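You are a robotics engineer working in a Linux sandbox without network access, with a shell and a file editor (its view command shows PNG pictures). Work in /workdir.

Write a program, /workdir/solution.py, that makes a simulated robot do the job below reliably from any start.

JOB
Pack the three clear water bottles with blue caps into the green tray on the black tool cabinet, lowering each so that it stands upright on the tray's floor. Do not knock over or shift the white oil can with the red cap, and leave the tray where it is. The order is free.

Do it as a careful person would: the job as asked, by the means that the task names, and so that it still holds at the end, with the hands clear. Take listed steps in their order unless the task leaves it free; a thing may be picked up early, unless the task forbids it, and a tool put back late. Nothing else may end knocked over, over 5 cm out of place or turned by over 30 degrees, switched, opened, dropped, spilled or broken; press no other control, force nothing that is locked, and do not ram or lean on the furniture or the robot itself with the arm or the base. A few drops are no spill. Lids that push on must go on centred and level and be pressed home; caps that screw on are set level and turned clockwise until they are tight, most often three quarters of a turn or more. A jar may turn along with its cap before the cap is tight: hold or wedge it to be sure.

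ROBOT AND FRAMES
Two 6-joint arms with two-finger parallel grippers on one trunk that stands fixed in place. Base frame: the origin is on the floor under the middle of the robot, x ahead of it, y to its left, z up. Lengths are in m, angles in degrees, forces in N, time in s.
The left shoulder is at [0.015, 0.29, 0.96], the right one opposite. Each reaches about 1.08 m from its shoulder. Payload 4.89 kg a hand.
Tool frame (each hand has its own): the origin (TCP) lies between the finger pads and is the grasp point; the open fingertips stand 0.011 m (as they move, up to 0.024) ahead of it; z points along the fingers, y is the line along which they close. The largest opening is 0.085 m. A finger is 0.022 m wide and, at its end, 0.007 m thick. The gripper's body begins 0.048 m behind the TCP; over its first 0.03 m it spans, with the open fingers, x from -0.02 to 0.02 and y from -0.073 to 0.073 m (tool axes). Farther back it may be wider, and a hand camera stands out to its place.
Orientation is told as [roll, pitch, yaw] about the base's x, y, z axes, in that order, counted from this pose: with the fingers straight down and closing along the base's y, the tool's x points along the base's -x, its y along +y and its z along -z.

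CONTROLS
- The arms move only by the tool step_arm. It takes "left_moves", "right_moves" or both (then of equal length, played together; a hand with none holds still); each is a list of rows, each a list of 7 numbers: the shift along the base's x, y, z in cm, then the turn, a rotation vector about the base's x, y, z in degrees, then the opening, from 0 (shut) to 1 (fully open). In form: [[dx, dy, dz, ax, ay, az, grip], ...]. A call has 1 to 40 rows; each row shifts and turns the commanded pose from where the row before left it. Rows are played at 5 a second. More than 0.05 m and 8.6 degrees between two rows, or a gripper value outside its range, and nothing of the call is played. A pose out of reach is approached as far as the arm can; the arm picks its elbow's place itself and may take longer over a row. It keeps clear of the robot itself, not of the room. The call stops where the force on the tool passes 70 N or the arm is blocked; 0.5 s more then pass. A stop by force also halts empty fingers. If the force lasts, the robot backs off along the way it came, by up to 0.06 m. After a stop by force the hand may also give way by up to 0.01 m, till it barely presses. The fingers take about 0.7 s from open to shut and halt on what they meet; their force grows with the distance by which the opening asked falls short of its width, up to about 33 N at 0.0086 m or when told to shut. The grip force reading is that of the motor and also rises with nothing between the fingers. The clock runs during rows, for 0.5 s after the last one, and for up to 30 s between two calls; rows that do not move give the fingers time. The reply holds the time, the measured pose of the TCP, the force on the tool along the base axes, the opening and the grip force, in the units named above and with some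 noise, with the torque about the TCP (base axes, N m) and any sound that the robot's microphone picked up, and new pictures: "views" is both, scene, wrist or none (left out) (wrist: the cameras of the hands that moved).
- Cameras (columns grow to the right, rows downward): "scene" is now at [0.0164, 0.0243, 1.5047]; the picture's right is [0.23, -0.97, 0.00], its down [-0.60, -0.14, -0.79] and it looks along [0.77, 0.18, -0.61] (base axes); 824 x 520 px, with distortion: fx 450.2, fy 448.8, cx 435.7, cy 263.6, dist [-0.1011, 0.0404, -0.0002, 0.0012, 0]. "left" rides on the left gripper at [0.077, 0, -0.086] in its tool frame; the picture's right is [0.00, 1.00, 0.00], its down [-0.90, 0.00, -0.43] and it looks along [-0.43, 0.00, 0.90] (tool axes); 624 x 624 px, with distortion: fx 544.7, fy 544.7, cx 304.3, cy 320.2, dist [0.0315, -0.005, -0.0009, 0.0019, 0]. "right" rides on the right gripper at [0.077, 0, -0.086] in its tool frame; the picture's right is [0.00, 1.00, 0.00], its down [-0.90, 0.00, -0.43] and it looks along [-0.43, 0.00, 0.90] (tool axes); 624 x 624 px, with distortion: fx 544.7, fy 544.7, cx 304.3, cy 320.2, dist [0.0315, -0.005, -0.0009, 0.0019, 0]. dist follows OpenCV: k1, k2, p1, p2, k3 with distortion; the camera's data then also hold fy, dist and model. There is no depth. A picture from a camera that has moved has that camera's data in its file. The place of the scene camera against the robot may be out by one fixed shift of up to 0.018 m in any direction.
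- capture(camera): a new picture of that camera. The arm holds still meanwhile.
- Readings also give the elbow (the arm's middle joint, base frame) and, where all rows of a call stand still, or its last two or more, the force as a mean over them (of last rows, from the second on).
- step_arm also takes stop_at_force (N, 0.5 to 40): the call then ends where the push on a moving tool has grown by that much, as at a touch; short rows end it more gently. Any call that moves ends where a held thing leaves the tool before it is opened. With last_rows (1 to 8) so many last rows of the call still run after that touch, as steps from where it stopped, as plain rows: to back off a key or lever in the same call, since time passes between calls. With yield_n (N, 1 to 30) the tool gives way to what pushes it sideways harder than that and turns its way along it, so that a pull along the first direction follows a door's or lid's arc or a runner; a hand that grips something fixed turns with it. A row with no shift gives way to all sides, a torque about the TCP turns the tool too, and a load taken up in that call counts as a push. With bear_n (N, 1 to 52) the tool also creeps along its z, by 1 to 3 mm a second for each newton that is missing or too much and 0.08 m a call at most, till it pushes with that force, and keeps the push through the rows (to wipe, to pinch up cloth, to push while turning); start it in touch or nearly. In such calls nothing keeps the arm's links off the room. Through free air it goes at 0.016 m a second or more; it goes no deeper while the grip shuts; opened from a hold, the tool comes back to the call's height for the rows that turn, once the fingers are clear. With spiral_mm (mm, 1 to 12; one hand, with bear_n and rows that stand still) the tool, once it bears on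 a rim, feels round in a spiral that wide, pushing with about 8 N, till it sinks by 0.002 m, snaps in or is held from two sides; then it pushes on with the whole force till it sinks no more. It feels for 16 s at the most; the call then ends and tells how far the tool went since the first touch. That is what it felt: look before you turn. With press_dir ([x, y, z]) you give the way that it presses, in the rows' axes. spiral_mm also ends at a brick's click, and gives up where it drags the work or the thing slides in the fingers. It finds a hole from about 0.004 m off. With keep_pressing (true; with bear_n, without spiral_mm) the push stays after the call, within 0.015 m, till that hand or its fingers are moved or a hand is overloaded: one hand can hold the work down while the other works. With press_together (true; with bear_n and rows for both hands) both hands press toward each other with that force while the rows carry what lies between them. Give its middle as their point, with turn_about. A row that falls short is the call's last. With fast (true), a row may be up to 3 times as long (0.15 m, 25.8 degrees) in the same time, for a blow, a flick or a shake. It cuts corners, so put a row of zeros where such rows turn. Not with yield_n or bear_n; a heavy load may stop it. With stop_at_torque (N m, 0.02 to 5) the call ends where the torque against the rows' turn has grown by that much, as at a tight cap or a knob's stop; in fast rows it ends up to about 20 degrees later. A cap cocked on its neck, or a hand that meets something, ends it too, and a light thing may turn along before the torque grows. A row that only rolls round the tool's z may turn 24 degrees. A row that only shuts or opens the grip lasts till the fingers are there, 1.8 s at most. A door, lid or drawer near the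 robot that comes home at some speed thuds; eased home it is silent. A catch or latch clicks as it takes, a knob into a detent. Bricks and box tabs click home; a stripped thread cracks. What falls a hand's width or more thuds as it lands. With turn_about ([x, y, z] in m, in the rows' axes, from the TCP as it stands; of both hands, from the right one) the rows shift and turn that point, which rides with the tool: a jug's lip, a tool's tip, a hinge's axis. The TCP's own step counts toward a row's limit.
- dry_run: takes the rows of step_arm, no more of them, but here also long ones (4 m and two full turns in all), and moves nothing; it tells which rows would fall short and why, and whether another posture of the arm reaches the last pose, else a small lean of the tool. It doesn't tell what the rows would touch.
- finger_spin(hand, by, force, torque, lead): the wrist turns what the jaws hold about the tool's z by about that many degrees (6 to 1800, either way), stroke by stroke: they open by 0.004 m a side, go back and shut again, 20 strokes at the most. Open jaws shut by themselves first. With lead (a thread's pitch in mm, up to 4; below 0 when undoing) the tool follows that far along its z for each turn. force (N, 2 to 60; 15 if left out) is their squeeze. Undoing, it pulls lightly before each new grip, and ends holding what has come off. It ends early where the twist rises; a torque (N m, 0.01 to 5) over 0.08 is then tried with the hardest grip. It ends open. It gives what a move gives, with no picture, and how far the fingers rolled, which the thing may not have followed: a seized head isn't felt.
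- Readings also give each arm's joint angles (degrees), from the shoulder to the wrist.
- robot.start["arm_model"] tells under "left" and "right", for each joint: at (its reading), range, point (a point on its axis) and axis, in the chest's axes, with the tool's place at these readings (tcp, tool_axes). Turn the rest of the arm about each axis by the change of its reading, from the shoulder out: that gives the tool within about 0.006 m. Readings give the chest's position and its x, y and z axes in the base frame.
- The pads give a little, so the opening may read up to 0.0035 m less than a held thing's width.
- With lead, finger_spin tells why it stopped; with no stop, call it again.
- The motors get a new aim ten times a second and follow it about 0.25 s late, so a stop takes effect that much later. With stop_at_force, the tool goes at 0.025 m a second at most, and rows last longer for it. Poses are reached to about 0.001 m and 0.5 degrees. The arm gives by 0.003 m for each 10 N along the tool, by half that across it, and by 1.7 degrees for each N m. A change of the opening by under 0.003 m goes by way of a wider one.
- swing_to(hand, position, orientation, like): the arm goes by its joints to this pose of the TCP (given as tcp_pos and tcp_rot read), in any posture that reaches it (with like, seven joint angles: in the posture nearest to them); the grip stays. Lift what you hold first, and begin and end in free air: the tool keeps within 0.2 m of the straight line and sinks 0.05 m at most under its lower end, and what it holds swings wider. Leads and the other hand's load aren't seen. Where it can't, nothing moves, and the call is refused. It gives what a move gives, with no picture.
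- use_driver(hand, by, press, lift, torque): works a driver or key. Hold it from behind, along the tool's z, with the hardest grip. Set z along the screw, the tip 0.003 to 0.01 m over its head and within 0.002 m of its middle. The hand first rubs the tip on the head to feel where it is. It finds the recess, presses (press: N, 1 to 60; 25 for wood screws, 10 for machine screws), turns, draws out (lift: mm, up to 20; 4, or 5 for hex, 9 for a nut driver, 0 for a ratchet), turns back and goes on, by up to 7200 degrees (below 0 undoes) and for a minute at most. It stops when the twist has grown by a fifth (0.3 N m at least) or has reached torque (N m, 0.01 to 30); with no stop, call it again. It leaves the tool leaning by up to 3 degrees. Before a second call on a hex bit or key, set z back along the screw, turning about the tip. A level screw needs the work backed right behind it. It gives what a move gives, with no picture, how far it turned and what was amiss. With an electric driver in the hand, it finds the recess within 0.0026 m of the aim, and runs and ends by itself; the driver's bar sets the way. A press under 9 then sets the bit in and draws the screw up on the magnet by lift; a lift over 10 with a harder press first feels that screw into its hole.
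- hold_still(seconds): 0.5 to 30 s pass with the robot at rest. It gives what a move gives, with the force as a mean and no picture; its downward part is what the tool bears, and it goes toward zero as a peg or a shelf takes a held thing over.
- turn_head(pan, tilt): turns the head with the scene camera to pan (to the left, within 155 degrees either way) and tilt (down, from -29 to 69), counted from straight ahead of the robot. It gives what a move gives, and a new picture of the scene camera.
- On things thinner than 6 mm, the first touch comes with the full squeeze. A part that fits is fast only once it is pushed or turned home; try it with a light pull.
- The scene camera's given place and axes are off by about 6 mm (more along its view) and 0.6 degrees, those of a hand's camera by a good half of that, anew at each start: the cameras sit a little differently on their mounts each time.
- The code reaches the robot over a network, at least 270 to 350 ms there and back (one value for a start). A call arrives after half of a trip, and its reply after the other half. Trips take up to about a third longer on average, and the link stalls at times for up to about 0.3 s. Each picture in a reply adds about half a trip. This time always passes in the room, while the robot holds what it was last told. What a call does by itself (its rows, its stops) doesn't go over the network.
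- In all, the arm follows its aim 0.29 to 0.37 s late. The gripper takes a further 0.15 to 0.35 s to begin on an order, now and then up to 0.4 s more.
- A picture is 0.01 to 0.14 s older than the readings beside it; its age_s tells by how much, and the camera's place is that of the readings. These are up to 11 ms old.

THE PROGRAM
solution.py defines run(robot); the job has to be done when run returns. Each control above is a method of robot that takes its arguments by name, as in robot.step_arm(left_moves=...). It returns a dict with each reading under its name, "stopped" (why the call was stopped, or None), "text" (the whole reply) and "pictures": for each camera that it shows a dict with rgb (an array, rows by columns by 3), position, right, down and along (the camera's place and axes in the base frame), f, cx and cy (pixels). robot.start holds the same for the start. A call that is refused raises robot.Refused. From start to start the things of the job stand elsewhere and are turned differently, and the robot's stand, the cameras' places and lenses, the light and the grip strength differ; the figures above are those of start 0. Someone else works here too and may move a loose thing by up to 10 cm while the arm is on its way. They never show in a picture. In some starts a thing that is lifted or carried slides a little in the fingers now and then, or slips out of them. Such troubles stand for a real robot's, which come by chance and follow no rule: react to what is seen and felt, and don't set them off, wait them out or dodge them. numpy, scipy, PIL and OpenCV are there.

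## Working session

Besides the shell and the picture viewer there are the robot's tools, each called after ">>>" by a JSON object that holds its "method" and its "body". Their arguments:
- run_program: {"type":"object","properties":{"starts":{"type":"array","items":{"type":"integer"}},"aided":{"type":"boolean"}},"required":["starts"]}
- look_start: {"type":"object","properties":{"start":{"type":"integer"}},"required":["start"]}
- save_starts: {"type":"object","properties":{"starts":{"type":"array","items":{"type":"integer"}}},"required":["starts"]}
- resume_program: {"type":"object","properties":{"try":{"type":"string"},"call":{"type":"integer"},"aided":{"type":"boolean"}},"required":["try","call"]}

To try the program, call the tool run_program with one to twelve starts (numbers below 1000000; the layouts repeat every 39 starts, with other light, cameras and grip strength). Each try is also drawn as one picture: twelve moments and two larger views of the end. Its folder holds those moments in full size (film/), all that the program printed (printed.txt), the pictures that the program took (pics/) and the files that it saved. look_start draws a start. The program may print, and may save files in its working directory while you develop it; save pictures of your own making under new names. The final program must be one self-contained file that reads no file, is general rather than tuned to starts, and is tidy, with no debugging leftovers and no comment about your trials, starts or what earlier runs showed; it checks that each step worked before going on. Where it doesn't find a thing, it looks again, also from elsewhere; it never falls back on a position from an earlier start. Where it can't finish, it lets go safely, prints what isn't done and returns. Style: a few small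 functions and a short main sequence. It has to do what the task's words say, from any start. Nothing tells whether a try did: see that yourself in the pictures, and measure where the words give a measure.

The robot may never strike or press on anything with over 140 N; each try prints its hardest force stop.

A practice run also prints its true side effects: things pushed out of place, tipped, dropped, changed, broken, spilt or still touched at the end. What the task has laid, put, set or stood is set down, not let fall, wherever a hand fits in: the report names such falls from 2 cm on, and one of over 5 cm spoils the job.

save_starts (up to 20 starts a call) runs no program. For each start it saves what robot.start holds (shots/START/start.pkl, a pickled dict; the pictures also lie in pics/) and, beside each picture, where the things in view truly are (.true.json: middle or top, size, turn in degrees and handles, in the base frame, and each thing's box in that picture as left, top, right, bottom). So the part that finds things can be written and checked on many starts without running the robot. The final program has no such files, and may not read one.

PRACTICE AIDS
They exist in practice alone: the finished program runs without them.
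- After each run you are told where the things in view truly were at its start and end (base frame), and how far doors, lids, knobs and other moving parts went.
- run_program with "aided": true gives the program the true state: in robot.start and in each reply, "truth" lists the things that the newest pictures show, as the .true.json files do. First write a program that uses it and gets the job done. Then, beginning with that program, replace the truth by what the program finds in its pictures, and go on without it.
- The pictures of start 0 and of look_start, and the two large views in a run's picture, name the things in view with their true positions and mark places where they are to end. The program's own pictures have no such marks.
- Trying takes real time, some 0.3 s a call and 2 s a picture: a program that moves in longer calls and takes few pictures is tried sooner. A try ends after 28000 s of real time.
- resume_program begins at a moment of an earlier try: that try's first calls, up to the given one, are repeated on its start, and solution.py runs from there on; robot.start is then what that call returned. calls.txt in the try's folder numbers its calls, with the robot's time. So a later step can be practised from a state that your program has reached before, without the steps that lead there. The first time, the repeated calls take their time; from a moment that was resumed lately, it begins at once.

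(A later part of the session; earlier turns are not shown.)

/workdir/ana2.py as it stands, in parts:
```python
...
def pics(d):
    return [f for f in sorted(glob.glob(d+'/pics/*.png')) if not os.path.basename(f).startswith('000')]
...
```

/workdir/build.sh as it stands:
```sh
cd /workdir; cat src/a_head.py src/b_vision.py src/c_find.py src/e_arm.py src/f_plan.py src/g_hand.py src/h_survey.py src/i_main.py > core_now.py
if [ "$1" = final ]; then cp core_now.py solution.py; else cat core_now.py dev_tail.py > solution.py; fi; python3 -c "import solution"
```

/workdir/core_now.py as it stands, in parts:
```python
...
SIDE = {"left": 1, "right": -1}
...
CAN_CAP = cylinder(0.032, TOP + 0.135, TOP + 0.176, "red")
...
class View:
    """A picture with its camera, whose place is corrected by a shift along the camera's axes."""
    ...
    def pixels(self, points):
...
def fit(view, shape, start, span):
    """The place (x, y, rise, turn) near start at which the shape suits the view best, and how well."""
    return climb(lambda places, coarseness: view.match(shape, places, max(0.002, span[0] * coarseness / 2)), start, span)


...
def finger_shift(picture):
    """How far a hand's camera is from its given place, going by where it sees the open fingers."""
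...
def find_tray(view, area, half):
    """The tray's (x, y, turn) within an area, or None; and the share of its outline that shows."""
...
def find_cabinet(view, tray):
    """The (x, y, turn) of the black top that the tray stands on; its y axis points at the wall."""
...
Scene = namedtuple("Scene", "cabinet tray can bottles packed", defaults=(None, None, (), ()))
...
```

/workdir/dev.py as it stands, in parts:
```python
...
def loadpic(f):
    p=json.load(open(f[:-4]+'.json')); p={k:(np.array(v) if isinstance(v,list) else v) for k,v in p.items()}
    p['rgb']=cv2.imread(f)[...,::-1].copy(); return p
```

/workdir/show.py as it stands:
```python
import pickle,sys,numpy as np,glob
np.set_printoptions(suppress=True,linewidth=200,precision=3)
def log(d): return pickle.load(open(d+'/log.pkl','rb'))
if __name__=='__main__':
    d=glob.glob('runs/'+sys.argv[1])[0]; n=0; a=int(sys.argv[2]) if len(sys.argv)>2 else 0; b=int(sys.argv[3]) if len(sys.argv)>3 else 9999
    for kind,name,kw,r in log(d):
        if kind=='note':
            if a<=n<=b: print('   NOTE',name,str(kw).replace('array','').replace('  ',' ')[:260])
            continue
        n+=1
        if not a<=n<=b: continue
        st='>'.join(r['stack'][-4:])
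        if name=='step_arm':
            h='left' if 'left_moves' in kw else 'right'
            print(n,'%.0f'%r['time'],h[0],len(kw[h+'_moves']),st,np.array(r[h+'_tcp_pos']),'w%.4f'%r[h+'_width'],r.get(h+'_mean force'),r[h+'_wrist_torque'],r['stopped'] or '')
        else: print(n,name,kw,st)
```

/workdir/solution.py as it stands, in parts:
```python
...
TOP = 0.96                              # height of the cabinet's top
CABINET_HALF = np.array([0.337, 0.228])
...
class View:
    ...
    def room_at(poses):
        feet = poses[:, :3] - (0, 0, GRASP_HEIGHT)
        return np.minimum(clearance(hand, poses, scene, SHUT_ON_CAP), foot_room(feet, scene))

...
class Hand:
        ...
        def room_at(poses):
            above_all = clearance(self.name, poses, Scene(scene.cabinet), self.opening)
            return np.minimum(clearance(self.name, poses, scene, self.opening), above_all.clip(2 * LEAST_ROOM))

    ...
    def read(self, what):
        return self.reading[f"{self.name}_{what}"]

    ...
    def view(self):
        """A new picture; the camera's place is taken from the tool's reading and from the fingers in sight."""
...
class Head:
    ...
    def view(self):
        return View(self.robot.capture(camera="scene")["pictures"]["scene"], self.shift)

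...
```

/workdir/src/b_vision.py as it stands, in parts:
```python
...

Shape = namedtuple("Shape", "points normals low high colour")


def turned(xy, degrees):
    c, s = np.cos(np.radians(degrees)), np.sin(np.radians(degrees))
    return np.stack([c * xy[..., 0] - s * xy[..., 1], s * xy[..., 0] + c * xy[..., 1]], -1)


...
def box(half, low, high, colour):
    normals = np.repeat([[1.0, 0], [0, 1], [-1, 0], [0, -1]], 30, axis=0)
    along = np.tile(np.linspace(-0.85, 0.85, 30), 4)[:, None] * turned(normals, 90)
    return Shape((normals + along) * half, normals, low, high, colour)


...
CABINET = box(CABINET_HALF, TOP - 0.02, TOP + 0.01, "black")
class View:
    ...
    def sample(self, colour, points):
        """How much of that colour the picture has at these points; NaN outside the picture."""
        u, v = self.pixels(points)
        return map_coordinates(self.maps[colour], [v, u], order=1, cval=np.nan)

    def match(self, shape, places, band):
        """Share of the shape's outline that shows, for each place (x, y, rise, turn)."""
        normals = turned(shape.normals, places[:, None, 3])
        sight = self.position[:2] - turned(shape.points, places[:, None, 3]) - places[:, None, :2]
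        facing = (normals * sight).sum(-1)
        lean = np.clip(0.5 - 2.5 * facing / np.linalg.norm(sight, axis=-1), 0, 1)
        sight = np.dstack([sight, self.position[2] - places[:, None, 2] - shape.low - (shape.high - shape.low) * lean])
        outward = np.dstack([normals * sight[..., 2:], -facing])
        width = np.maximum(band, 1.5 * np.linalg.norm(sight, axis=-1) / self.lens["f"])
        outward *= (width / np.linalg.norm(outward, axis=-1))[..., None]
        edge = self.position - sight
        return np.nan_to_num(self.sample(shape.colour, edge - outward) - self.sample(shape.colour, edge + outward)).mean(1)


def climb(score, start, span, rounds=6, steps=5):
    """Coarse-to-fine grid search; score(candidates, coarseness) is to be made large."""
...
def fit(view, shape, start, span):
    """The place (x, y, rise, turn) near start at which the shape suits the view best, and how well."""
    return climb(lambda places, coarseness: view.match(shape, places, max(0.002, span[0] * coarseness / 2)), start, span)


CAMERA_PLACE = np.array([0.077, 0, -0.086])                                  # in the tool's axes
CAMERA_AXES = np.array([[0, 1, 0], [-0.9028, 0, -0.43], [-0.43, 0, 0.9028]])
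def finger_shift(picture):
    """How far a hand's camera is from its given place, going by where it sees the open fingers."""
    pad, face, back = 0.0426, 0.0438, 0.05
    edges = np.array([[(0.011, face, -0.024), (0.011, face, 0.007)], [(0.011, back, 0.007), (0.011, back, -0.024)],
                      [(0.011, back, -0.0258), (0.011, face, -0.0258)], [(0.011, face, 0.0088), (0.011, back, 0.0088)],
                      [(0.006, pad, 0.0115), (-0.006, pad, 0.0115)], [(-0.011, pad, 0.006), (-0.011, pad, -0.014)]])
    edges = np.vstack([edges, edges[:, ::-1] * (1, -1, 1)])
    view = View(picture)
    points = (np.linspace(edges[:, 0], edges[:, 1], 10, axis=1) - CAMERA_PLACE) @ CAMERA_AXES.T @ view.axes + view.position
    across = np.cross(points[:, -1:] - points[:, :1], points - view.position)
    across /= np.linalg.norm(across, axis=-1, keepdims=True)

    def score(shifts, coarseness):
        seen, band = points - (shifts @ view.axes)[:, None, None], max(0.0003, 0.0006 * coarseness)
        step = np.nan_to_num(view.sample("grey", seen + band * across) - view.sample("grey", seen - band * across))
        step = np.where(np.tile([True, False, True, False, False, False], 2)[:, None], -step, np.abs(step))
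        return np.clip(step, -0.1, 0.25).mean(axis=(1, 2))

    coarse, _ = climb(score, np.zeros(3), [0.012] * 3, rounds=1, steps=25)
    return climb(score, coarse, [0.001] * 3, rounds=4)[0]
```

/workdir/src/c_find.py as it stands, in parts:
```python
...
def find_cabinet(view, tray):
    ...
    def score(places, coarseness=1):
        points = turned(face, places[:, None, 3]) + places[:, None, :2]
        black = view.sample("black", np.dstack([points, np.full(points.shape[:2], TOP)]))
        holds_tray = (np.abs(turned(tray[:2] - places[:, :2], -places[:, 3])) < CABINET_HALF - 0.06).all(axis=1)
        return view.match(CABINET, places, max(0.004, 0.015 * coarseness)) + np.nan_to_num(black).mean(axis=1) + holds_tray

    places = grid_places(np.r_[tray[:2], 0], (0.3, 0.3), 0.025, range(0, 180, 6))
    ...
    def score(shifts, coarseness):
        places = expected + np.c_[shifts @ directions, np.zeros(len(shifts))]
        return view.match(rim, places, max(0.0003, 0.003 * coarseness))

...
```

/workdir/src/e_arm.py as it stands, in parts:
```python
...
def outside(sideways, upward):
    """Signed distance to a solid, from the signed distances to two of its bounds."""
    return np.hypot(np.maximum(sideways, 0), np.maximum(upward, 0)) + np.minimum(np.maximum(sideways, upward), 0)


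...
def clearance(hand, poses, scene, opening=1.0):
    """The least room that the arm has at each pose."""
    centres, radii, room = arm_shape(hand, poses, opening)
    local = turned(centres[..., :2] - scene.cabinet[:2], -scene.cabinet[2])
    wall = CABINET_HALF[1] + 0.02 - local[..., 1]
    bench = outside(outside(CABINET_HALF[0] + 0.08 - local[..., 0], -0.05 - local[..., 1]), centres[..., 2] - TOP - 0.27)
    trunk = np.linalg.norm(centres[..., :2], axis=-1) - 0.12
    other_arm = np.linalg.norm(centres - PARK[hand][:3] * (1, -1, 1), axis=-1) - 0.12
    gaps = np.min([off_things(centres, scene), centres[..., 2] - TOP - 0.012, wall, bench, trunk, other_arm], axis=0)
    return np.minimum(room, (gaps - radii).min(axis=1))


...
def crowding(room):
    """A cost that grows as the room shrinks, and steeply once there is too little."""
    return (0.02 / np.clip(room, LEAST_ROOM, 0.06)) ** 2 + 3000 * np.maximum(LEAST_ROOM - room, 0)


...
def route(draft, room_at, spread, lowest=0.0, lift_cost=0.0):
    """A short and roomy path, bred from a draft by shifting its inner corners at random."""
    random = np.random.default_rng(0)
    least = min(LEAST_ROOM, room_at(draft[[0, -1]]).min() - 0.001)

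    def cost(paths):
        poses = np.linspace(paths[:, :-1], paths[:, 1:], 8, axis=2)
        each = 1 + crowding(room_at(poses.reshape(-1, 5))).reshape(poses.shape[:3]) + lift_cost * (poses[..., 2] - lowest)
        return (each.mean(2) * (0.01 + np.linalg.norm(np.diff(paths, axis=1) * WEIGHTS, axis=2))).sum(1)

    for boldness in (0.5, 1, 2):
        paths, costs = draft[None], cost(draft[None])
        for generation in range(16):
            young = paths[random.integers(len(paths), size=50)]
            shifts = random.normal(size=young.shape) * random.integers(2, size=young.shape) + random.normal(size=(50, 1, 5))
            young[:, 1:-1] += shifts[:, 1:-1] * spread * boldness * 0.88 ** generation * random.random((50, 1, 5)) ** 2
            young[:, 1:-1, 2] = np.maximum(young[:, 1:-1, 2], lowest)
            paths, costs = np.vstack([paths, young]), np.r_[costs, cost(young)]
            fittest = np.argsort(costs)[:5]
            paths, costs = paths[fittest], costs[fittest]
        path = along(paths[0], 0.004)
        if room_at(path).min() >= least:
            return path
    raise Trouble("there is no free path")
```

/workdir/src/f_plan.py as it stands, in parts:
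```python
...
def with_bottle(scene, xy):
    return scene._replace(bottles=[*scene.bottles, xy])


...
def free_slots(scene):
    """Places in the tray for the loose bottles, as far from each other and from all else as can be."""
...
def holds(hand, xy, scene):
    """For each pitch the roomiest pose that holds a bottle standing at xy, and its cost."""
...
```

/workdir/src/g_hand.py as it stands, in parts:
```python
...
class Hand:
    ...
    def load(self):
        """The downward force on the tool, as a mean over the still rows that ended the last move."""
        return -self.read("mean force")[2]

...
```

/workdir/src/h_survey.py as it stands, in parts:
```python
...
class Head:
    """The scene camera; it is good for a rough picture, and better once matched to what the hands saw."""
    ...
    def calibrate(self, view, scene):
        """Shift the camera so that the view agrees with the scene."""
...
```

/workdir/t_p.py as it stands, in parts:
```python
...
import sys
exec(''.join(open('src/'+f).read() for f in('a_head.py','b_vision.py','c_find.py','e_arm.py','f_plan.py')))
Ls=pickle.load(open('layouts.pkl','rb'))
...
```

```bash
cd /workdir && python3 - <<'E'
def sub(p,*pairs):
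    s=open('src/'+p).read()
    for a,b in pairs:
        assert s.count(a)==1,(p,a)
        s=s.replace(a,b)
    open('src/'+p,'w').write(s)
sub('b_vision.py',
('''        return np.nan_to_num(self.sample(shape.colour, edge - outward) - self.sample(shape.colour, edge + outward)).mean(1)
''','''        contrast = self.sample(shape.colour, edge - outward) - self.sample(shape.colour, edge + outward)
        return np.nan_to_num(contrast).mean(axis=1)
'''),
('''    return climb(lambda places, coarseness: view.match(shape, places, max(0.002, span[0] * coarseness / 2)), start, span)
''','''    def score(places, coarseness):
        return view.match(shape, places, max(0.002, span[0] * coarseness / 2))

    return climb(score, start, span)
'''),
('''    points = (np.linspace(edges[:, 0], edges[:, 1], 10, axis=1) - CAMERA_PLACE) @ CAMERA_AXES.T @ view.axes + view.position
''','''    points = np.linspace(edges[:, 0], edges[:, 1], 10, axis=1)
    points = (points - CAMERA_PLACE) @ CAMERA_AXES.T @ view.axes + view.position
'''),
('''Shape = namedtuple("Shape", "points normals low high colour")
''','''Shape = namedtuple("Shape", "points normals low high colour")     # an upright prism between two heights
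'''),
('''    along = np.tile(np.linspace(-0.85, 0.85, 30), 4)[:, None] * turned(normals, 90)
    return Shape((normals + along) * half,''','''    sideways = np.tile(np.linspace(-0.85, 0.85, 30), 4)[:, None] * turned(normals, 90)
    return Shape((normals + sideways) * half,'''),
('''        outward = np.dstack([normals * sight[..., 2:], -facing])
''','''        across = np.dstack([normals * sight[..., 2:], -facing])
'''),
('''        outward *= (width / np.linalg.norm(outward, axis=-1))[..., None]
''','''        across *= (width / np.linalg.norm(across, axis=-1))[..., None]
'''),
("edge - outward) - self.sample(shape.colour, edge + outward)","edge - across) - self.sample(shape.colour, edge + across)"))
sub('c_find.py',
('''        return view.match(CABINET, places, max(0.004, 0.015 * coarseness)) + np.nan_to_num(black).mean(axis=1) + holds_tray
''','''        outline = view.match(CABINET, places, max(0.004, 0.015 * coarseness))
        return outline + np.nan_to_num(black).mean(axis=1) + holds_tray
'''))
sub('e_arm.py',
('''    bench = outside(outside(CABINET_HALF[0] + 0.08 - local[..., 0], -0.05 - local[..., 1]), centres[..., 2] - TOP - 0.27)
''','''    height = centres[..., 2] - TOP
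    bench = outside(outside(CABINET_HALF[0] + 0.08 - local[..., 0], -0.05 - local[..., 1]), height - 0.27)
'''),
("centres[..., 2] - TOP - 0.012, wall","height - 0.012, wall"),
('''    """The least room that the arm has at each pose."""''','''    """The least room that the arm has at each pose; the wall is behind the cabinet and the bench to its right."""'''),
('''        each = 1 + crowding(room_at(poses.reshape(-1, 5))).reshape(poses.shape[:3]) + lift_cost * (poses[..., 2] - lowest)
''','''        room = room_at(poses.reshape(-1, 5)).reshape(poses.shape[:3])
        each = 1 + crowding(room) + lift_cost * (poses[..., 2] - lowest)
'''),
('''            shifts = random.normal(size=young.shape) * random.integers(2, size=young.shape) + random.normal(size=(50, 1, 5))
''','''            shifts = random.normal(size=young.shape) * random.integers(2, size=young.shape)
            shifts += random.normal(size=(50, 1, 5))
'''))
E
sh build.sh final; awk 'length>120' solution.py | wc -l; wc -l solution.py; python3 - <<'E'
import ast,re
src=open('/workdir/solution.py').read(); t=ast.parse(src)
names=[n.name for n in ast.walk(t) if isinstance(n,(ast.FunctionDef,ast.ClassDef))]
for n in t.body:
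    if isinstance(n,ast.Assign): names+=[x.id for tg in n.targets for x in ast.walk(tg) if isinstance(x,ast.Name)]
    if isinstance(n,(ast.Import,ast.ImportFrom)): names+=[a.asname or a.name for a in n.names]
print('used once:',[n for n in set(names) if len(re.findall(r'\b'+n+r'\b',src))<2])
E
grep -n -i -E "open\(|pickle|truth|start [0-9]|trial|debug" solution.py; grep -n "#" solution.py | cut -c1-170; python3 t_p.py 15 34; python3 -c "print([39*(3100+113*i)+k for i,k in enumerate(range(24,39))])"
```

```text
0
870 solution.py
used once: ['run']
22:TOP = 0.96                              # height of the cabinet's top
25:TRAY_WALL, TRAY_HEIGHT = 0.004, 0.045   # its floor is as thick as its wall
34:# ---------------------------------------------------------------- fitting outlines to pictures
36:Shape = namedtuple("Shape", "points normals low high colour")     # an upright prism between two heights
123:CAMERA_PLACE = np.array([0.077, 0, -0.086])                                  # in the tool's axes
150:# ---------------------------------------------------------------- finding things
152:SURE = 0.7          # share of a cap's outline that must show; patches on the labels stay well below it
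240:# ---------------------------------------------------------------- the arm and its clearance
242:# A rough scene has only the cabinet. packed lists the places where the robot has set a bottle down.
246:GRASP_HEIGHT = 0.206                    # of the tool point above a bottle's foot
247:SHUT_ON_CAP, NARROW = 0.38, 0.65        # openings that hold the cap and that just clear it
349:# ---------------------------------------------------------------- paths
352:WEIGHTS = np.array([1, 1, 1, 0.004, 0.004])     # metres of travel that a unit of each coordinate counts as
396:# ---------------------------------------------------------------- planning
398:Move = namedtuple("Move", "hand take leave path scene")     # its scene lacks the bottle that is moved
400:LIFT, OVER_RIM = 0.015, 0.059           # height of a carried bottle's foot: in the open, and over the tray's wall
401:STANDOFF = np.array([0.04, 0.065])      # the fingers come to a cap from this far back and up, and leave it so
564:# ---------------------------------------------------------------- moving the hands
652:# ---------------------------------------------------------------- looking around
745:# ---------------------------------------------------------------- the job
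747:TOUCH = 2.5         # the rise in force that ends a guarded move
15 | r  p35 h  35   70 L0.26 hi0.13 z0.067 r11 | l  p45 h -15  -25 L0.21 hi0.11 z0.070 r12 | r  p35 h  75   45 L0.30 hi0.12 z0.069 r12  13s
34 | l  p40 h -30  -60 L0.19 hi0.11 z0.071 r14 | l  p55 h  -5  -30 L0.27 hi0.12 z0.067 r11 | r  p30 h  80   40 L0.32 hi0.24 z0.065 r12  13s
[120924, 125332, 129740, 134148, 138556, 142964, 147372, 151780, 156188, 160596, 165004, 169412, 173820, 178228, 182636]
```

>>> {"method": "run_program", "body": {"starts": [120924,125332,129740,134148,138556,142964,147372,151780]}}

```text
start 120924: the program ran to its end; ended at 409 s after 122 calls; force stops 0; side effects: none; picture: runs/016_start120924/film.png
truly, at the start (base frame, m): water bottle middle [0.769, 0.014, 1.066], turned 53.0 degrees; pass tray top [0.945, 0.158, 0.964], turned 143.0 degrees; water bottle middle [0.65, 0.223, 1.066], turned 158.0 degrees; water bottle middle [0.791, 0.375, 1.066], turned 12.0 degrees; penetrating oil can middle [1.011, 0.146, 1.045], turned 143.0 degrees; lid middle [0.65, 0.223, 1.17], turned 158.0 degrees; lid middle [0.791, 0.375, 1.17], turned 12.0 degrees
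truly, at the end (base frame, m): water bottle middle [0.939, 0.123, 1.07], turned 93.0 degrees; water bottle middle [0.878, 0.173, 1.07], turned 167.0 degrees; water bottle middle [0.95, 0.197, 1.07], turned -24.0 degrees; penetrating oil can middle [1.011, 0.146, 1.045], turned 143.0 degrees
truly, parts that move: top tool cabinet drawer slides from 0 (shut) to 375 (open) mm: 0 at the start, 0 to 0 on the way, 0 at the end; second tool cabinet drawer slides from 0 (shut) to 375 (open) mm: 0 at the start, 0 to 0 on the way, 0 at the end

start 125332: the program ran to its end; ended at 366 s after 107 calls; force stops 0; side effects: none; picture: runs/016_start125332/film.png
truly, at the start (base frame, m): water bottle middle [0.923, -0.085, 1.066], turned -49.0 degrees; pass tray top [0.884, 0.141, 0.964], turned 105.0 degrees; water bottle middle [0.617, 0.106, 1.066], turned 101.0 degrees; water bottle middle [0.656, 0.296, 1.066], turned -50.0 degrees; penetrating oil can middle [0.928, 0.091, 1.045], turned 105.0 degrees; lid middle [0.617, 0.106, 1.17], turned 101.0 degrees
truly, at the end (base frame, m): water bottle middle [0.859, 0.117, 1.07], turned -49.0 degrees; water bottle middle [0.837, 0.196, 1.07], turned 116.0 degrees; water bottle middle [0.91, 0.172, 1.07], turned -70.0 degrees; penetrating oil can middle [0.928, 0.091, 1.045], turned 105.0 degrees
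truly, parts that move: top tool cabinet drawer slides from 0 (shut) to 375 (open) mm: 0 at the start, 0 to 0 on the way, 0 at the end; second tool cabinet drawer slides from 0 (shut) to 375 (open) mm: 0 at the start, 0 to 0 on the way, 0 at the end; scan spray bottle trigger turns from 0 (shut) to 20 (open) degrees: -0 at the start, -0 to -0 on the way, -0 at the end

start 129740: the program ran to its end; ended at 344 s after 119 calls; force stops 0; side effects: none; picture: runs/016_start129740/film.png
truly, at the start (base frame, m): water bottle middle [1.014, 0.059, 1.066], turned -174.0 degrees; pass tray top [0.768, 0.031, 0.964], turned -137.0 degrees; water bottle middle [0.683, 0.144, 1.066], turned 160.0 degrees; water bottle middle [0.842, 0.271, 1.066], turned 98.0 degrees; penetrating oil can middle [0.791, 0.094, 1.045], turned -137.0 degrees; lid middle [0.683, 0.144, 1.17], turned 160.0 degrees
truly, at the end (base frame, m): water bottle middle [0.733, 0.039, 1.07], turned 153.0 degrees; water bottle middle [0.744, -0.035, 1.07], turned 150.0 degrees; water bottle middle [0.806, 0.019, 1.07], turned 28.0 degrees; penetrating oil can middle [0.791, 0.094, 1.045], turned -137.0 degrees
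truly, parts that move: top tool cabinet drawer slides from 0 (shut) to 375 (open) mm: 0 at the start, 0 to 0 on the way, 0 at the end; second tool cabinet drawer slides from 0 (shut) to 375 (open) mm: 0 at the start, 0 to 0 on the way, 0 at the end; scan spray bottle trigger turns from 0 (shut) to 20 (open) degrees: -0 at the start, -0 to -0 on the way, -0 at the end

start 134148: the program ran to its end; ended at 367 s after 116 calls; force stops 0; side effects: none; picture: runs/016_start134148/film.png
truly, at the start (base frame, m): water bottle middle [0.972, -0.215, 1.066], turned 47.0 degrees; pass tray top [0.851, 0.073, 0.964], turned 144.0 degrees; water bottle middle [0.733, -0.083, 1.066], turned -91.0 degrees; water bottle middle [0.883, 0.272, 1.066], turned -32.0 degrees; penetrating oil can middle [0.917, 0.062, 1.045], turned 144.0 degrees; lid middle [0.733, -0.083, 1.17], turned -91.0 degrees
truly, at the end (base frame, m): water bottle middle [0.847, 0.033, 1.07], turned 62.0 degrees; pass tray top [0.851, 0.073, 0.964], turned 144.0 degrees; water bottle middle [0.784, 0.082, 1.07], turned -66.0 degrees; water bottle middle [0.853, 0.111, 1.07], turned -57.0 degrees; penetrating oil can middle [0.917, 0.062, 1.045], turned 144.0 degrees
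truly, parts that move: top tool cabinet drawer slides from 0 (shut) to 375 (open) mm: 0 at the start, 0 to 0 on the way, 0 at the end; second tool cabinet drawer slides from 0 (shut) to 375 (open) mm: 0 at the start, 0 to 0 on the way, 0 at the end; scan spray bottle trigger turns from 0 (shut) to 20 (open) degrees: -0 at the start, -0 to -0 on the way, -0 at the end

start 138556: the program ran to its end; ended at 395 s after 122 calls; force stops 0; side effects: none; picture: runs/016_start138556/film.png
truly, at the start (base frame, m): water bottle middle [0.904, -0.145, 1.066], turned -14.0 degrees; water bottle middle [0.696, -0.028, 1.066], turned 103.0 degrees; water bottle middle [0.588, 0.235, 1.066], turned 108.0 degrees; penetrating oil can middle [0.779, 0.202, 1.045], turned -39.0 degrees; lid middle [0.588, 0.235, 1.17], turned 108.0 degrees; lid middle [0.779, 0.202, 1.117], turned -39.0 degrees; lid middle [0.696, -0.028, 1.17], turned 103.0 degrees; parts tray middle [0.844, 0.187, 0.982], turned -39.0 degrees
truly, at the end (base frame, m): water bottle middle [0.839, 0.14, 1.07], turned 16.0 degrees; water bottle middle [0.91, 0.169, 1.07], turned 137.0 degrees; water bottle middle [0.851, 0.22, 1.07], turned 118.0 degrees; penetrating oil can middle [0.779, 0.202, 1.045], turned -39.0 degrees
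truly, parts that move: top tool cabinet drawer slides from 0 (shut) to 375 (open) mm: 0 at the start, 0 to 0 on the way, 0 at the end; second tool cabinet drawer slides from 0 (shut) to 375 (open) mm: 0 at the start, 0 to 0 on the way, 0 at the end; scan spray bottle trigger turns from 0 (shut) to 20 (open) degrees: -0 at the start, -0 to -0 on the way, -0 at the end

start 142964: the program ran to its end; ended at 398 s after 118 calls; force stops 0; side effects: none; picture: runs/016_start142964/film.png
truly, at the start (base frame, m): water bottle middle [0.925, -0.147, 1.066], turned 80.0 degrees; water bottle middle [0.571, 0.278, 1.066], turned 126.0 degrees; water bottle middle [0.689, 0.277, 1.066], turned -132.0 degrees; penetrating oil can middle [0.71, 0.077, 1.045], turned -18.0 degrees; lid middle [0.571, 0.278, 1.17], turned 126.0 degrees; lid middle [0.71, 0.077, 1.117], turned -18.0 degrees; parts tray middle [0.776, 0.088, 0.982], turned -18.0 degrees
truly, at the end (base frame, m): water bottle middle [0.785, 0.053, 1.07], turned 85.0 degrees; water bottle middle [0.843, 0.103, 1.07], turned 101.0 degrees; water bottle middle [0.767, 0.128, 1.07], turned -128.0 degrees; penetrating oil can middle [0.71, 0.077, 1.045], turned -18.0 degrees
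truly, parts that move: top tool cabinet drawer slides from 0 (shut) to 375 (open) mm: 0 at the start, 0 to 0 on the way, 0 at the end; second tool cabinet drawer slides from 0 (shut) to 375 (open) mm: 0 at the start, 0 to 0 on the way, 0 at the end; scan spray bottle trigger turns from 0 (shut) to 20 (open) degrees: -0 at the start, -0 to -0 on the way, -0 at the end
Looking again: the tray and the can do not show clearly.

start 147372: the program ran to its end; ended at 380 s after 116 calls; force stops 0; side effects: none; picture: runs/016_start147372/film.png
truly, at the start (base frame, m): water bottle middle [0.894, -0.196, 1.066], turned 61.0 degrees; pass tray top [0.86, 0.062, 0.964], turned -152.0 degrees; water bottle middle [0.673, -0.057, 1.066], turned -78.0 degrees; water bottle middle [0.811, 0.258, 1.066], turned 24.0 degrees; penetrating oil can middle [0.898, 0.117, 1.045], turned -152.0 degrees; lid middle [0.673, -0.057, 1.17], turned -78.0 degrees; lid middle [0.811, 0.258, 1.17], turned 24.0 degrees
truly, at the end (base frame, m): water bottle middle [0.891, 0.041, 1.07], turned 96.0 degrees; water bottle middle [0.82, 0.004, 1.07], turned -83.0 degrees; water bottle middle [0.824, 0.081, 1.07], turned 9.0 degrees; penetrating oil can middle [0.898, 0.117, 1.045], turned -152.0 degrees
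truly, parts that move: top tool cabinet drawer slides from 0 (shut) to 375 (open) mm: 0 at the start, 0 to 0 on the way, 0 at the end; second tool cabinet drawer slides from 0 (shut) to 375 (open) mm: 0 at the start, 0 to 0 on the way, 0 at the end

start 151780: the program ran to its end; ended at 334 s after 100 calls; force stops 0; side effects: none; picture: runs/016_start151780/film.png
truly, at the start (base frame, m): water bottle middle [0.874, -0.044, 1.066], turned 167.0 degrees; pass tray top [0.739, 0.074, 0.964], turned -119.0 degrees; water bottle middle [0.625, 0.228, 1.066], turned -9.0 degrees; water bottle middle [0.523, 0.162, 1.066], turned 50.0 degrees; penetrating oil can middle [0.741, 0.141, 1.045], turned -119.0 degrees; lid middle [0.523, 0.162, 1.17], turned 50.0 degrees; lid middle [0.625, 0.228, 1.17], turned -9.0 degrees; lid middle [0.741, 0.141, 1.117], turned -119.0 degrees; parts tray middle [0.739, 0.074, 0.982], turned -119.0 degrees; lid middle [0.874, -0.044, 1.17], turned 167.0 degrees; top tool cabinet drawer middle [0.708, 0.001, 0.872], slid to 0.0 (shut 0.0, open 0.375)
truly, at the end (base frame, m): water bottle middle [0.779, 0.073, 1.07], turned 162.0 degrees; water bottle middle [0.702, 0.072, 1.07], turned -29.0 degrees; water bottle middle [0.739, 0.006, 1.07], turned 30.0 degrees; penetrating oil can middle [0.741, 0.141, 1.045], turned -119.0 degrees
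truly, parts that move: top tool cabinet drawer slides from 0 (shut) to 375 (open) mm: 0 at the start, 0 to 0 on the way, 0 at the end; second tool cabinet drawer slides from 0 (shut) to 375 (open) mm: 0 at the start, 0 to 0 on the way, 0 at the end
```

```bash
cd /workdir && cat > t_look.py <<'E'
from ana2 import *
from PIL import Image
Ls=pickle.load(open('layouts.pkl','rb'))
d=glob.glob('runs/'+sys.argv[1])[0]; s=int(d.split('start')[1]); cab,tray,B=Ls[s%39]; out=[]
for f in pics(d):
    if 'scene' in f: continue
    p=loadpic(f)
    if abs(p['position'][2]-1.412)>.004: continue
    v=View(p,finger_shift(p)); u,w=v.pixels(np.r_[tray[:2],1.0])
    if abs(u-312)>40 or abs(w-340)>70: continue
    t,share=find_tray(v,tray,(.2,.2)); can=tray[:2]+turned(np.array([-.06,-.03]),tray[2])
    print(f,'tray %.2f'%share,'can %.2f'%fit(v,CAN_CAP,np.r_[can,0,0],(.005,.005,0,0))[1]); out.append(f)
Image.fromarray(np.hstack([np.array(Image.open(f).convert('RGB').resize((380,380))) for f in out[:5]])).save('v/look.png')
E
python3 t_look.py 016_start142964
```

```text
runs/016_start142964/pics/008_left.png tray 0.77 can 0.63
runs/016_start142964/pics/014_left.png tray 0.82 can 0.84
runs/016_start142964/pics/064_left.png tray 0.68 can 0.88
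runs/016_start142964/pics/102_left.png tray 0.58 can 0.87
runs/016_start142964/pics/140_left.png tray 0.57 can 0.91
```

View /workdir/v/look.png

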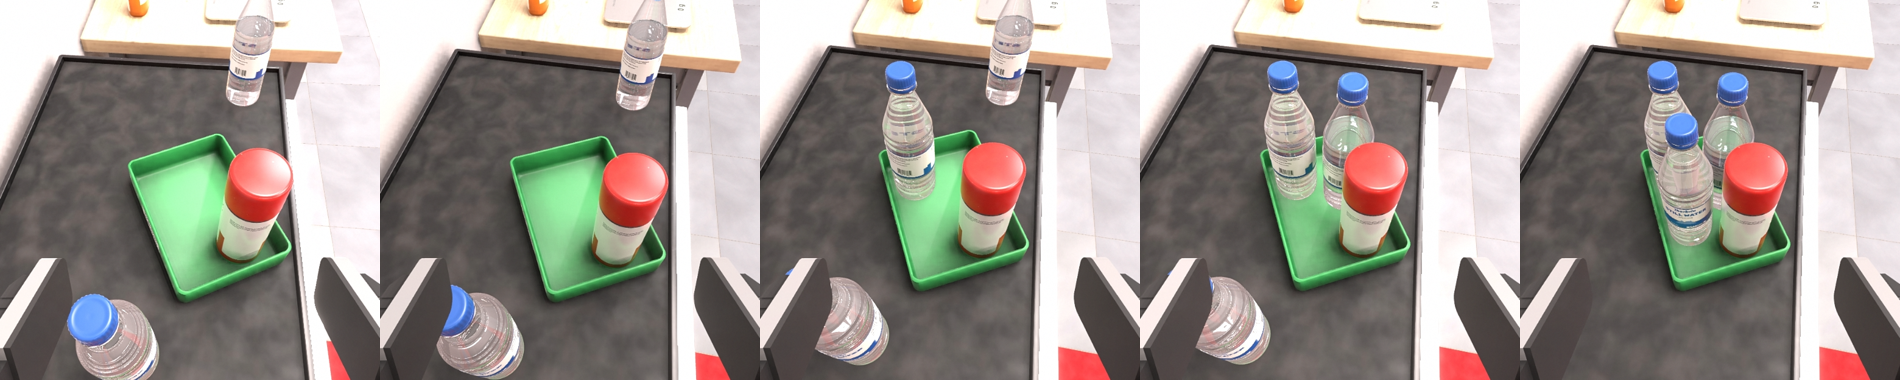

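>>> {"method": "run_program", "body": {"starts": [156188,160596,165004,169412,173820,178228,182636,195012]}}

```text
start 156188: the program ran to its end; ended at 358 s after 107 calls; force stops 0; side effects: none; picture: runs/017_start156188/film.png
truly, at the start (base frame, m): water bottle middle [0.988, -0.103, 1.066], turned 160.0 degrees; water bottle middle [0.646, 0.209, 1.066], turned 11.0 degrees; water bottle middle [0.741, 0.369, 1.066], turned -91.0 degrees; penetrating oil can middle [0.758, 0.103, 1.045], turned -21.0 degrees; lid middle [0.646, 0.209, 1.17], turned 11.0 degrees; lid middle [0.741, 0.369, 1.17], turned -91.0 degrees; lid middle [0.758, 0.103, 1.117], turned -21.0 degrees
truly, at the end (base frame, m): water bottle middle [0.837, 0.075, 1.07], turned 165.0 degrees; water bottle middle [0.818, 0.152, 1.07], turned 21.0 degrees; water bottle middle [0.896, 0.123, 1.07], turned -130.0 degrees; penetrating oil can middle [0.758, 0.103, 1.045], turned -21.0 degrees
truly, parts that move: top tool cabinet drawer slides from 0 (shut) to 375 (open) mm: 0 at the start, 0 to 0 on the way, 0 at the end; second tool cabinet drawer slides from 0 (shut) to 375 (open) mm: 0 at the start, 0 to 0 on the way, 0 at the end; scan spray bottle trigger turns from 0 (shut) to 20 (open) degrees: -0 at the start, -0 to -0 on the way, -0 at the end

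start 160596: the program ran to its end; ended at 406 s after 123 calls; force stops 0; side effects: none; picture: runs/017_start160596/film.png
truly, at the start (base frame, m): water bottle middle [1.023, 0.047, 1.066], turned -55.0 degrees; pass tray top [0.74, 0.021, 0.964], turned 129.0 degrees; water bottle middle [0.641, 0.266, 1.066], turned -169.0 degrees; water bottle middle [0.733, 0.313, 1.066], turned -64.0 degrees; penetrating oil can middle [0.801, -0.006, 1.045], turned 129.0 degrees; lid middle [0.641, 0.266, 1.17], turned -169.0 degrees; lid middle [0.733, 0.313, 1.17], turned -64.0 degrees
truly, at the end (base frame, m): water bottle middle [0.68, 0.05, 1.07], turned -60.0 degrees; water bottle middle [0.726, -0.013, 1.07], turned 156.0 degrees; water bottle middle [0.756, 0.058, 1.07], turned -114.0 degrees; penetrating oil can middle [0.801, -0.006, 1.045], turned 129.0 degrees
truly, parts that move: top tool cabinet drawer slides from 0 (shut) to 375 (open) mm: 0 at the start, 0 to 0 on the way, 0 at the end; second tool cabinet drawer slides from 0 (shut) to 375 (open) mm: 0 at the start, 0 to 0 on the way, 0 at the end; scan spray bottle trigger turns from 0 (shut) to 20 (open) degrees: -0 at the start, -0 to -0 on the way, -0 at the end

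start 165004: the program ran to its end; ended at 532 s after 115 calls; force stops 0; side effects: none; picture: runs/017_start165004/film.png
truly, at the start (base frame, m): water bottle middle [0.937, 0.168, 1.066], turned 82.0 degrees; pass tray top [0.726, 0.06, 0.964], turned -41.0 degrees; water bottle middle [0.507, 0.173, 1.066], turned 167.0 degrees; water bottle middle [0.855, 0.332, 1.066], turned 134.0 degrees; penetrating oil can middle [0.661, 0.076, 1.045], turned -41.0 degrees; lid middle [0.507, 0.173, 1.17], turned 167.0 degrees; lid middle [0.661, 0.076, 1.117], turned -41.0 degrees; lid middle [0.855, 0.332, 1.17], turned 134.0 degrees
truly, at the end (base frame, m): water bottle middle [0.794, 0.045, 1.07], turned 52.0 degrees; water bottle middle [0.722, 0.018, 1.07], turned 175.0 degrees; water bottle middle [0.855, 0.332, 1.066], turned 134.0 degrees; penetrating oil can middle [0.661, 0.076, 1.045], turned -41.0 degrees
truly, parts that move: top tool cabinet drawer slides from 0 (shut) to 375 (open) mm: 0 at the start, 0 to 0 on the way, 0 at the end; second tool cabinet drawer slides from 0 (shut) to 375 (open) mm: 0 at the start, 0 to 0 on the way, 0 at the end
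Looking again: no hand has room to move a bottle.
Looking again: no hand has room to move a bottle.
Looking again: no hand has room to move a bottle.
Looking again: no hand has room to move a bottle.
Looking again: no hand has room to move a bottle.
Looking again: no hand has room to move a bottle.
Not done: only 2 of the three bottles were seen standing in the tray.

start 169412: the program ran to its end; ended at 401 s after 117 calls; force stops 0; side effects: none; picture: runs/017_start169412/film.png
truly, at the start (base frame, m): water bottle middle [0.991, 0.005, 1.066], turned 117.0 degrees; pass tray top [0.812, 0.053, 0.964], turned -125.0 degrees; water bottle middle [0.606, 0.199, 1.066], turned 134.0 degrees; water bottle middle [0.772, 0.32, 1.066], turned 148.0 degrees; penetrating oil can middle [0.823, 0.119, 1.045], turned -125.0 degrees; lid middle [0.606, 0.199, 1.17], turned 134.0 degrees; lid middle [0.772, 0.32, 1.17], turned 148.0 degrees; top tool cabinet drawer middle [0.708, 0.001, 0.872], slid to 0.0 (shut 0.0, open 0.375)
truly, at the end (base frame, m): water bottle middle [0.804, -0.015, 1.07], turned 132.0 degrees; pass tray top [0.812, 0.053, 0.964], turned -125.0 degrees; water bottle middle [0.774, 0.058, 1.07], turned 109.0 degrees; water bottle middle [0.85, 0.046, 1.07], turned 96.0 degrees; penetrating oil can middle [0.823, 0.119, 1.045], turned -125.0 degrees
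truly, parts that move: top tool cabinet drawer slides from 0 (shut) to 375 (open) mm: 0 at the start, 0 to 0 on the way, 0 at the end; second tool cabinet drawer slides from 0 (shut) to 375 (open) mm: 0 at the start, 0 to 0 on the way, 0 at the end; scan spray bottle trigger turns from 0 (shut) to 20 (open) degrees: -0 at the start, -0 to -0 on the way, -0 at the end

start 173820: the program ran to its end; ended at 381 s after 116 calls; force stops 0; side effects: none; picture: runs/017_start173820/film.png
truly, at the start (base frame, m): water bottle middle [0.919, -0.2, 1.066], turned -22.0 degrees; pass tray top [0.861, 0.098, 0.964], turned 28.0 degrees; water bottle middle [0.637, 0.035, 1.066], turned 149.0 degrees; water bottle middle [0.673, 0.311, 1.066], turned -173.0 degrees; penetrating oil can middle [0.821, 0.044, 1.045], turned 28.0 degrees; lid middle [0.673, 0.311, 1.17], turned -173.0 degrees; lid middle [0.637, 0.035, 1.17], turned 149.0 degrees
truly, at the end (base frame, m): water bottle middle [0.897, 0.078, 1.07], turned 3.0 degrees; water bottle middle [0.832, 0.121, 1.07], turned 159.0 degrees; water bottle middle [0.902, 0.155, 1.07], turned 177.0 degrees; penetrating oil can middle [0.821, 0.044, 1.045], turned 28.0 degrees
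truly, parts that move: top tool cabinet drawer slides from 0 (shut) to 375 (open) mm: 0 at the start, 0 to 0 on the way, 0 at the end; second tool cabinet drawer slides from 0 (shut) to 375 (open) mm: 0 at the start, 0 to 0 on the way, 0 at the end; scan spray bottle trigger turns from 0 (shut) to 20 (open) degrees: -0 at the start, -0 to -0 on the way, -0 at the end

start 178228: the program ran to its end; ended at 353 s after 106 calls; force stops 0; side effects: none; picture: runs/017_start178228/film.png
truly, at the start (base frame, m): water bottle middle [0.723, -0.04, 1.066], turned 64.0 degrees; pass tray top [0.853, 0.208, 0.964], turned 131.0 degrees; water bottle middle [0.622, 0.248, 1.066], turned -49.0 degrees; water bottle middle [0.677, 0.105, 1.066], turned 133.0 degrees; penetrating oil can middle [0.915, 0.182, 1.045], turned 131.0 degrees; lid middle [0.622, 0.248, 1.17], turned -49.0 degrees; lid middle [0.723, -0.04, 1.17], turned 64.0 degrees; lid middle [0.677, 0.105, 1.17], turned 133.0 degrees; lid middle [0.915, 0.182, 1.117], turned 131.0 degrees; parts tray middle [0.853, 0.208, 0.982], turned 131.0 degrees
truly, at the end (base frame, m): water bottle middle [0.84, 0.172, 1.07], turned 64.0 degrees; pass tray top [0.853, 0.208, 0.964], turned 131.0 degrees; water bottle middle [0.863, 0.245, 1.07], turned -59.0 degrees; water bottle middle [0.788, 0.234, 1.07], turned 153.0 degrees; penetrating oil can middle [0.915, 0.182, 1.045], turned 131.0 degrees
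truly, parts that move: top tool cabinet drawer slides from 0 (shut) to 375 (open) mm: 0 at the start, 0 to 0 on the way, 0 at the end; second tool cabinet drawer slides from 0 (shut) to 375 (open) mm: 0 at the start, 0 to 0 on the way, 0 at the end

start 182636: the program ran to its end; ended at 377 s after 113 calls; force stops 0; side effects: none; picture: runs/017_start182636/film.png
truly, at the start (base frame, m): water bottle middle [0.995, 0.199, 1.066], turned 41.0 degrees; pass tray top [0.859, 0.049, 0.964], turned -127.0 degrees; water bottle middle [0.711, 0.119, 1.066], turned 145.0 degrees; water bottle middle [0.675, 0.225, 1.066], turned 114.0 degrees; penetrating oil can middle [0.871, 0.115, 1.045], turned -127.0 degrees; lid middle [0.675, 0.225, 1.17], turned 114.0 degrees; lid middle [0.711, 0.119, 1.17], turned 145.0 degrees
truly, at the end (base frame, m): water bottle middle [0.9, 0.043, 1.07], turned 1.0 degrees; pass tray top [0.859, 0.049, 0.964], turned -126.0 degrees; water bottle middle [0.847, -0.02, 1.07], turned 120.0 degrees; water bottle middle [0.824, 0.052, 1.07], turned 89.0 degrees; penetrating oil can middle [0.871, 0.115, 1.045], turned -126.0 degrees
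truly, parts that move: top tool cabinet drawer slides from 0 (shut) to 375 (open) mm: 0 at the start, 0 to 0 on the way, 0 at the end; second tool cabinet drawer slides from 0 (shut) to 375 (open) mm: 0 at the start, 0 to 0 on the way, 0 at the end

start 195012: the program ran to its end; ended at 355 s after 112 calls; force stops 0; side effects: none; picture: runs/017_start195012/film.png
truly, at the start (base frame, m): water bottle middle [1.018, -0.094, 1.066], turned 125.0 degrees; pass tray top [0.787, 0.227, 0.964], turned 51.0 degrees; water bottle middle [0.622, 0.105, 1.066], turned -152.0 degrees; water bottle middle [0.525, 0.221, 1.066], turned -141.0 degrees; penetrating oil can middle [0.772, 0.162, 1.045], turned 51.0 degrees; lid middle [0.525, 0.221, 1.17], turned -141.0 degrees; lid middle [0.622, 0.105, 1.17], turned -152.0 degrees; lid middle [0.772, 0.162, 1.117], turned 51.0 degrees
truly, at the end (base frame, m): water bottle middle [0.827, 0.226, 1.07], turned 150.0 degrees; water bottle middle [0.752, 0.236, 1.07], turned -161.0 degrees; water bottle middle [0.802, 0.296, 1.07], turned -136.0 degrees; penetrating oil can middle [0.772, 0.162, 1.045], turned 51.0 degrees
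truly, parts that move: top tool cabinet drawer slides from 0 (shut) to 375 (open) mm: 0 at the start, 0 to 0 on the way, 0 at the end; scan spray bottle trigger turns from 0 (shut) to 20 (open) degrees: -0 at the start, -0 to -0 on the way, -0 at the end; second tool cabinet drawer slides from 0 (shut) to 375 (open) mm: 0 at the start, 0 to 0 on the way, 0 at the end
```

```bash
cd /workdir && cat > t_34.py <<'E'
from ana2 import *
Ls=pickle.load(open('layouts.pkl','rb')); cab,tray,B=Ls[34]; can=tray[:2]+turned(np.array([-.06,-.03]),tray[2])
print(cab,tray,B)
d='runs/017_start165004'
truth=Scene(cab,tray,can,list(B))
fs=[f for f in pics(d) if 'scene' in f]
class R: pass
v=View(loadpic(fs[0])); t,_=find_tray(v,np.array([.7,0,0]),(.6,.9)); print('rough',t,find_cabinet(v,t))
h=Head(None); h.calibrate(v,truth); c=find_cabinet(v,tray); print('cal',c,h.shift)
for name,cb in (('est',c),('layout',cab)):
    sc=Scene(cb,tray,can,[np.array([.794,.045]),np.array([.722,.018])],[np.array([.794,.045]),np.array([.722,.018])])
    b=np.array([.855,.332]); print(name,'local',turned(b-cb[:2],-cb[2]))
    slot=free_slots(with_bottle(sc,b))[0]
    for hand in SIDE:
        for xy in (b,slot):
            p,cst=holds(hand,xy,sc); print(hand,xy,'cost',cst.round(1),'head',p[:,4])
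E
python3 t_34.py; ls -d runs/*start* | awk -F'start' '$2%39==34'
```

```text
[  0.811   0.096 -44.641] [  0.726   0.06  -41.   ] [[0.937 0.168]
 [0.507 0.173]
 [0.855 0.332]]
rough [  0.73    0.049 139.125] [  0.821   0.095 -44.789]
cal [  0.81    0.105 -44.852] [-0.009  0.002  0.008]
est local [-0.129  0.193]
left [0.855 0.332] cost [45.3 39.4 39.1 37.9 31.5 31.  30.4 29.7 29.  28.3] head [-15. -10. -10.  -5.  -5.  -5.  -5.  -5.  -5.  -5.]
left [0.735 0.095] cost [1.4 1.  0.9 0.9 0.9 0.9 0.9 1.  1.  1. ] head [-55. -45. -50. -45. -45. -45. -45. -45. -40. -40.]
right [0.855 0.332] cost [269.7 281.1 308.3 350.8 407.9 478.7 562.1 656.9 761.6 875.1] head [45. 45. 45. 45. 45. 45. 45. 45. 45. 45.]
right [0.735 0.095] cost [94.9 81.1 67.6 52.8 38.  26.5  7.3  3.5  2.3  1.9] head [60. 60. 60. 65. 60. 60. 55. 50. 45. 45.]
layout local [-0.135  0.199]
left [0.855 0.332] cost [58.1 57.8 50.9 50.4 50.  49.4 48.8 48.2 47.5 46.7] head [-10. -10.  -5.  -5.  -5.  -5.  -5.  -5.  -5.  -5.]
left [0.735 0.095] cost [1.4 1.  0.9 0.9 0.9 0.9 0.9 1.  1.  1. ] head [-55. -45. -50. -45. -45. -45. -45. -45. -40. -40.]
right [0.855 0.332] cost [269.7 281.1 308.3 350.8 407.9 478.7 562.1 656.9 761.6 875.1] head [45. 45. 45. 45. 45. 45. 45. 45. 45. 45.]
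right [0.735 0.095] cost [94.9 81.1 67.6 52.8 38.  26.5  7.3  3.5  2.3  1.9] head [60. 60. 60. 65. 60. 60. 55. 50. 45. 45.]
runs/007_start34
runs/010_start2023
runs/017_start165004
```

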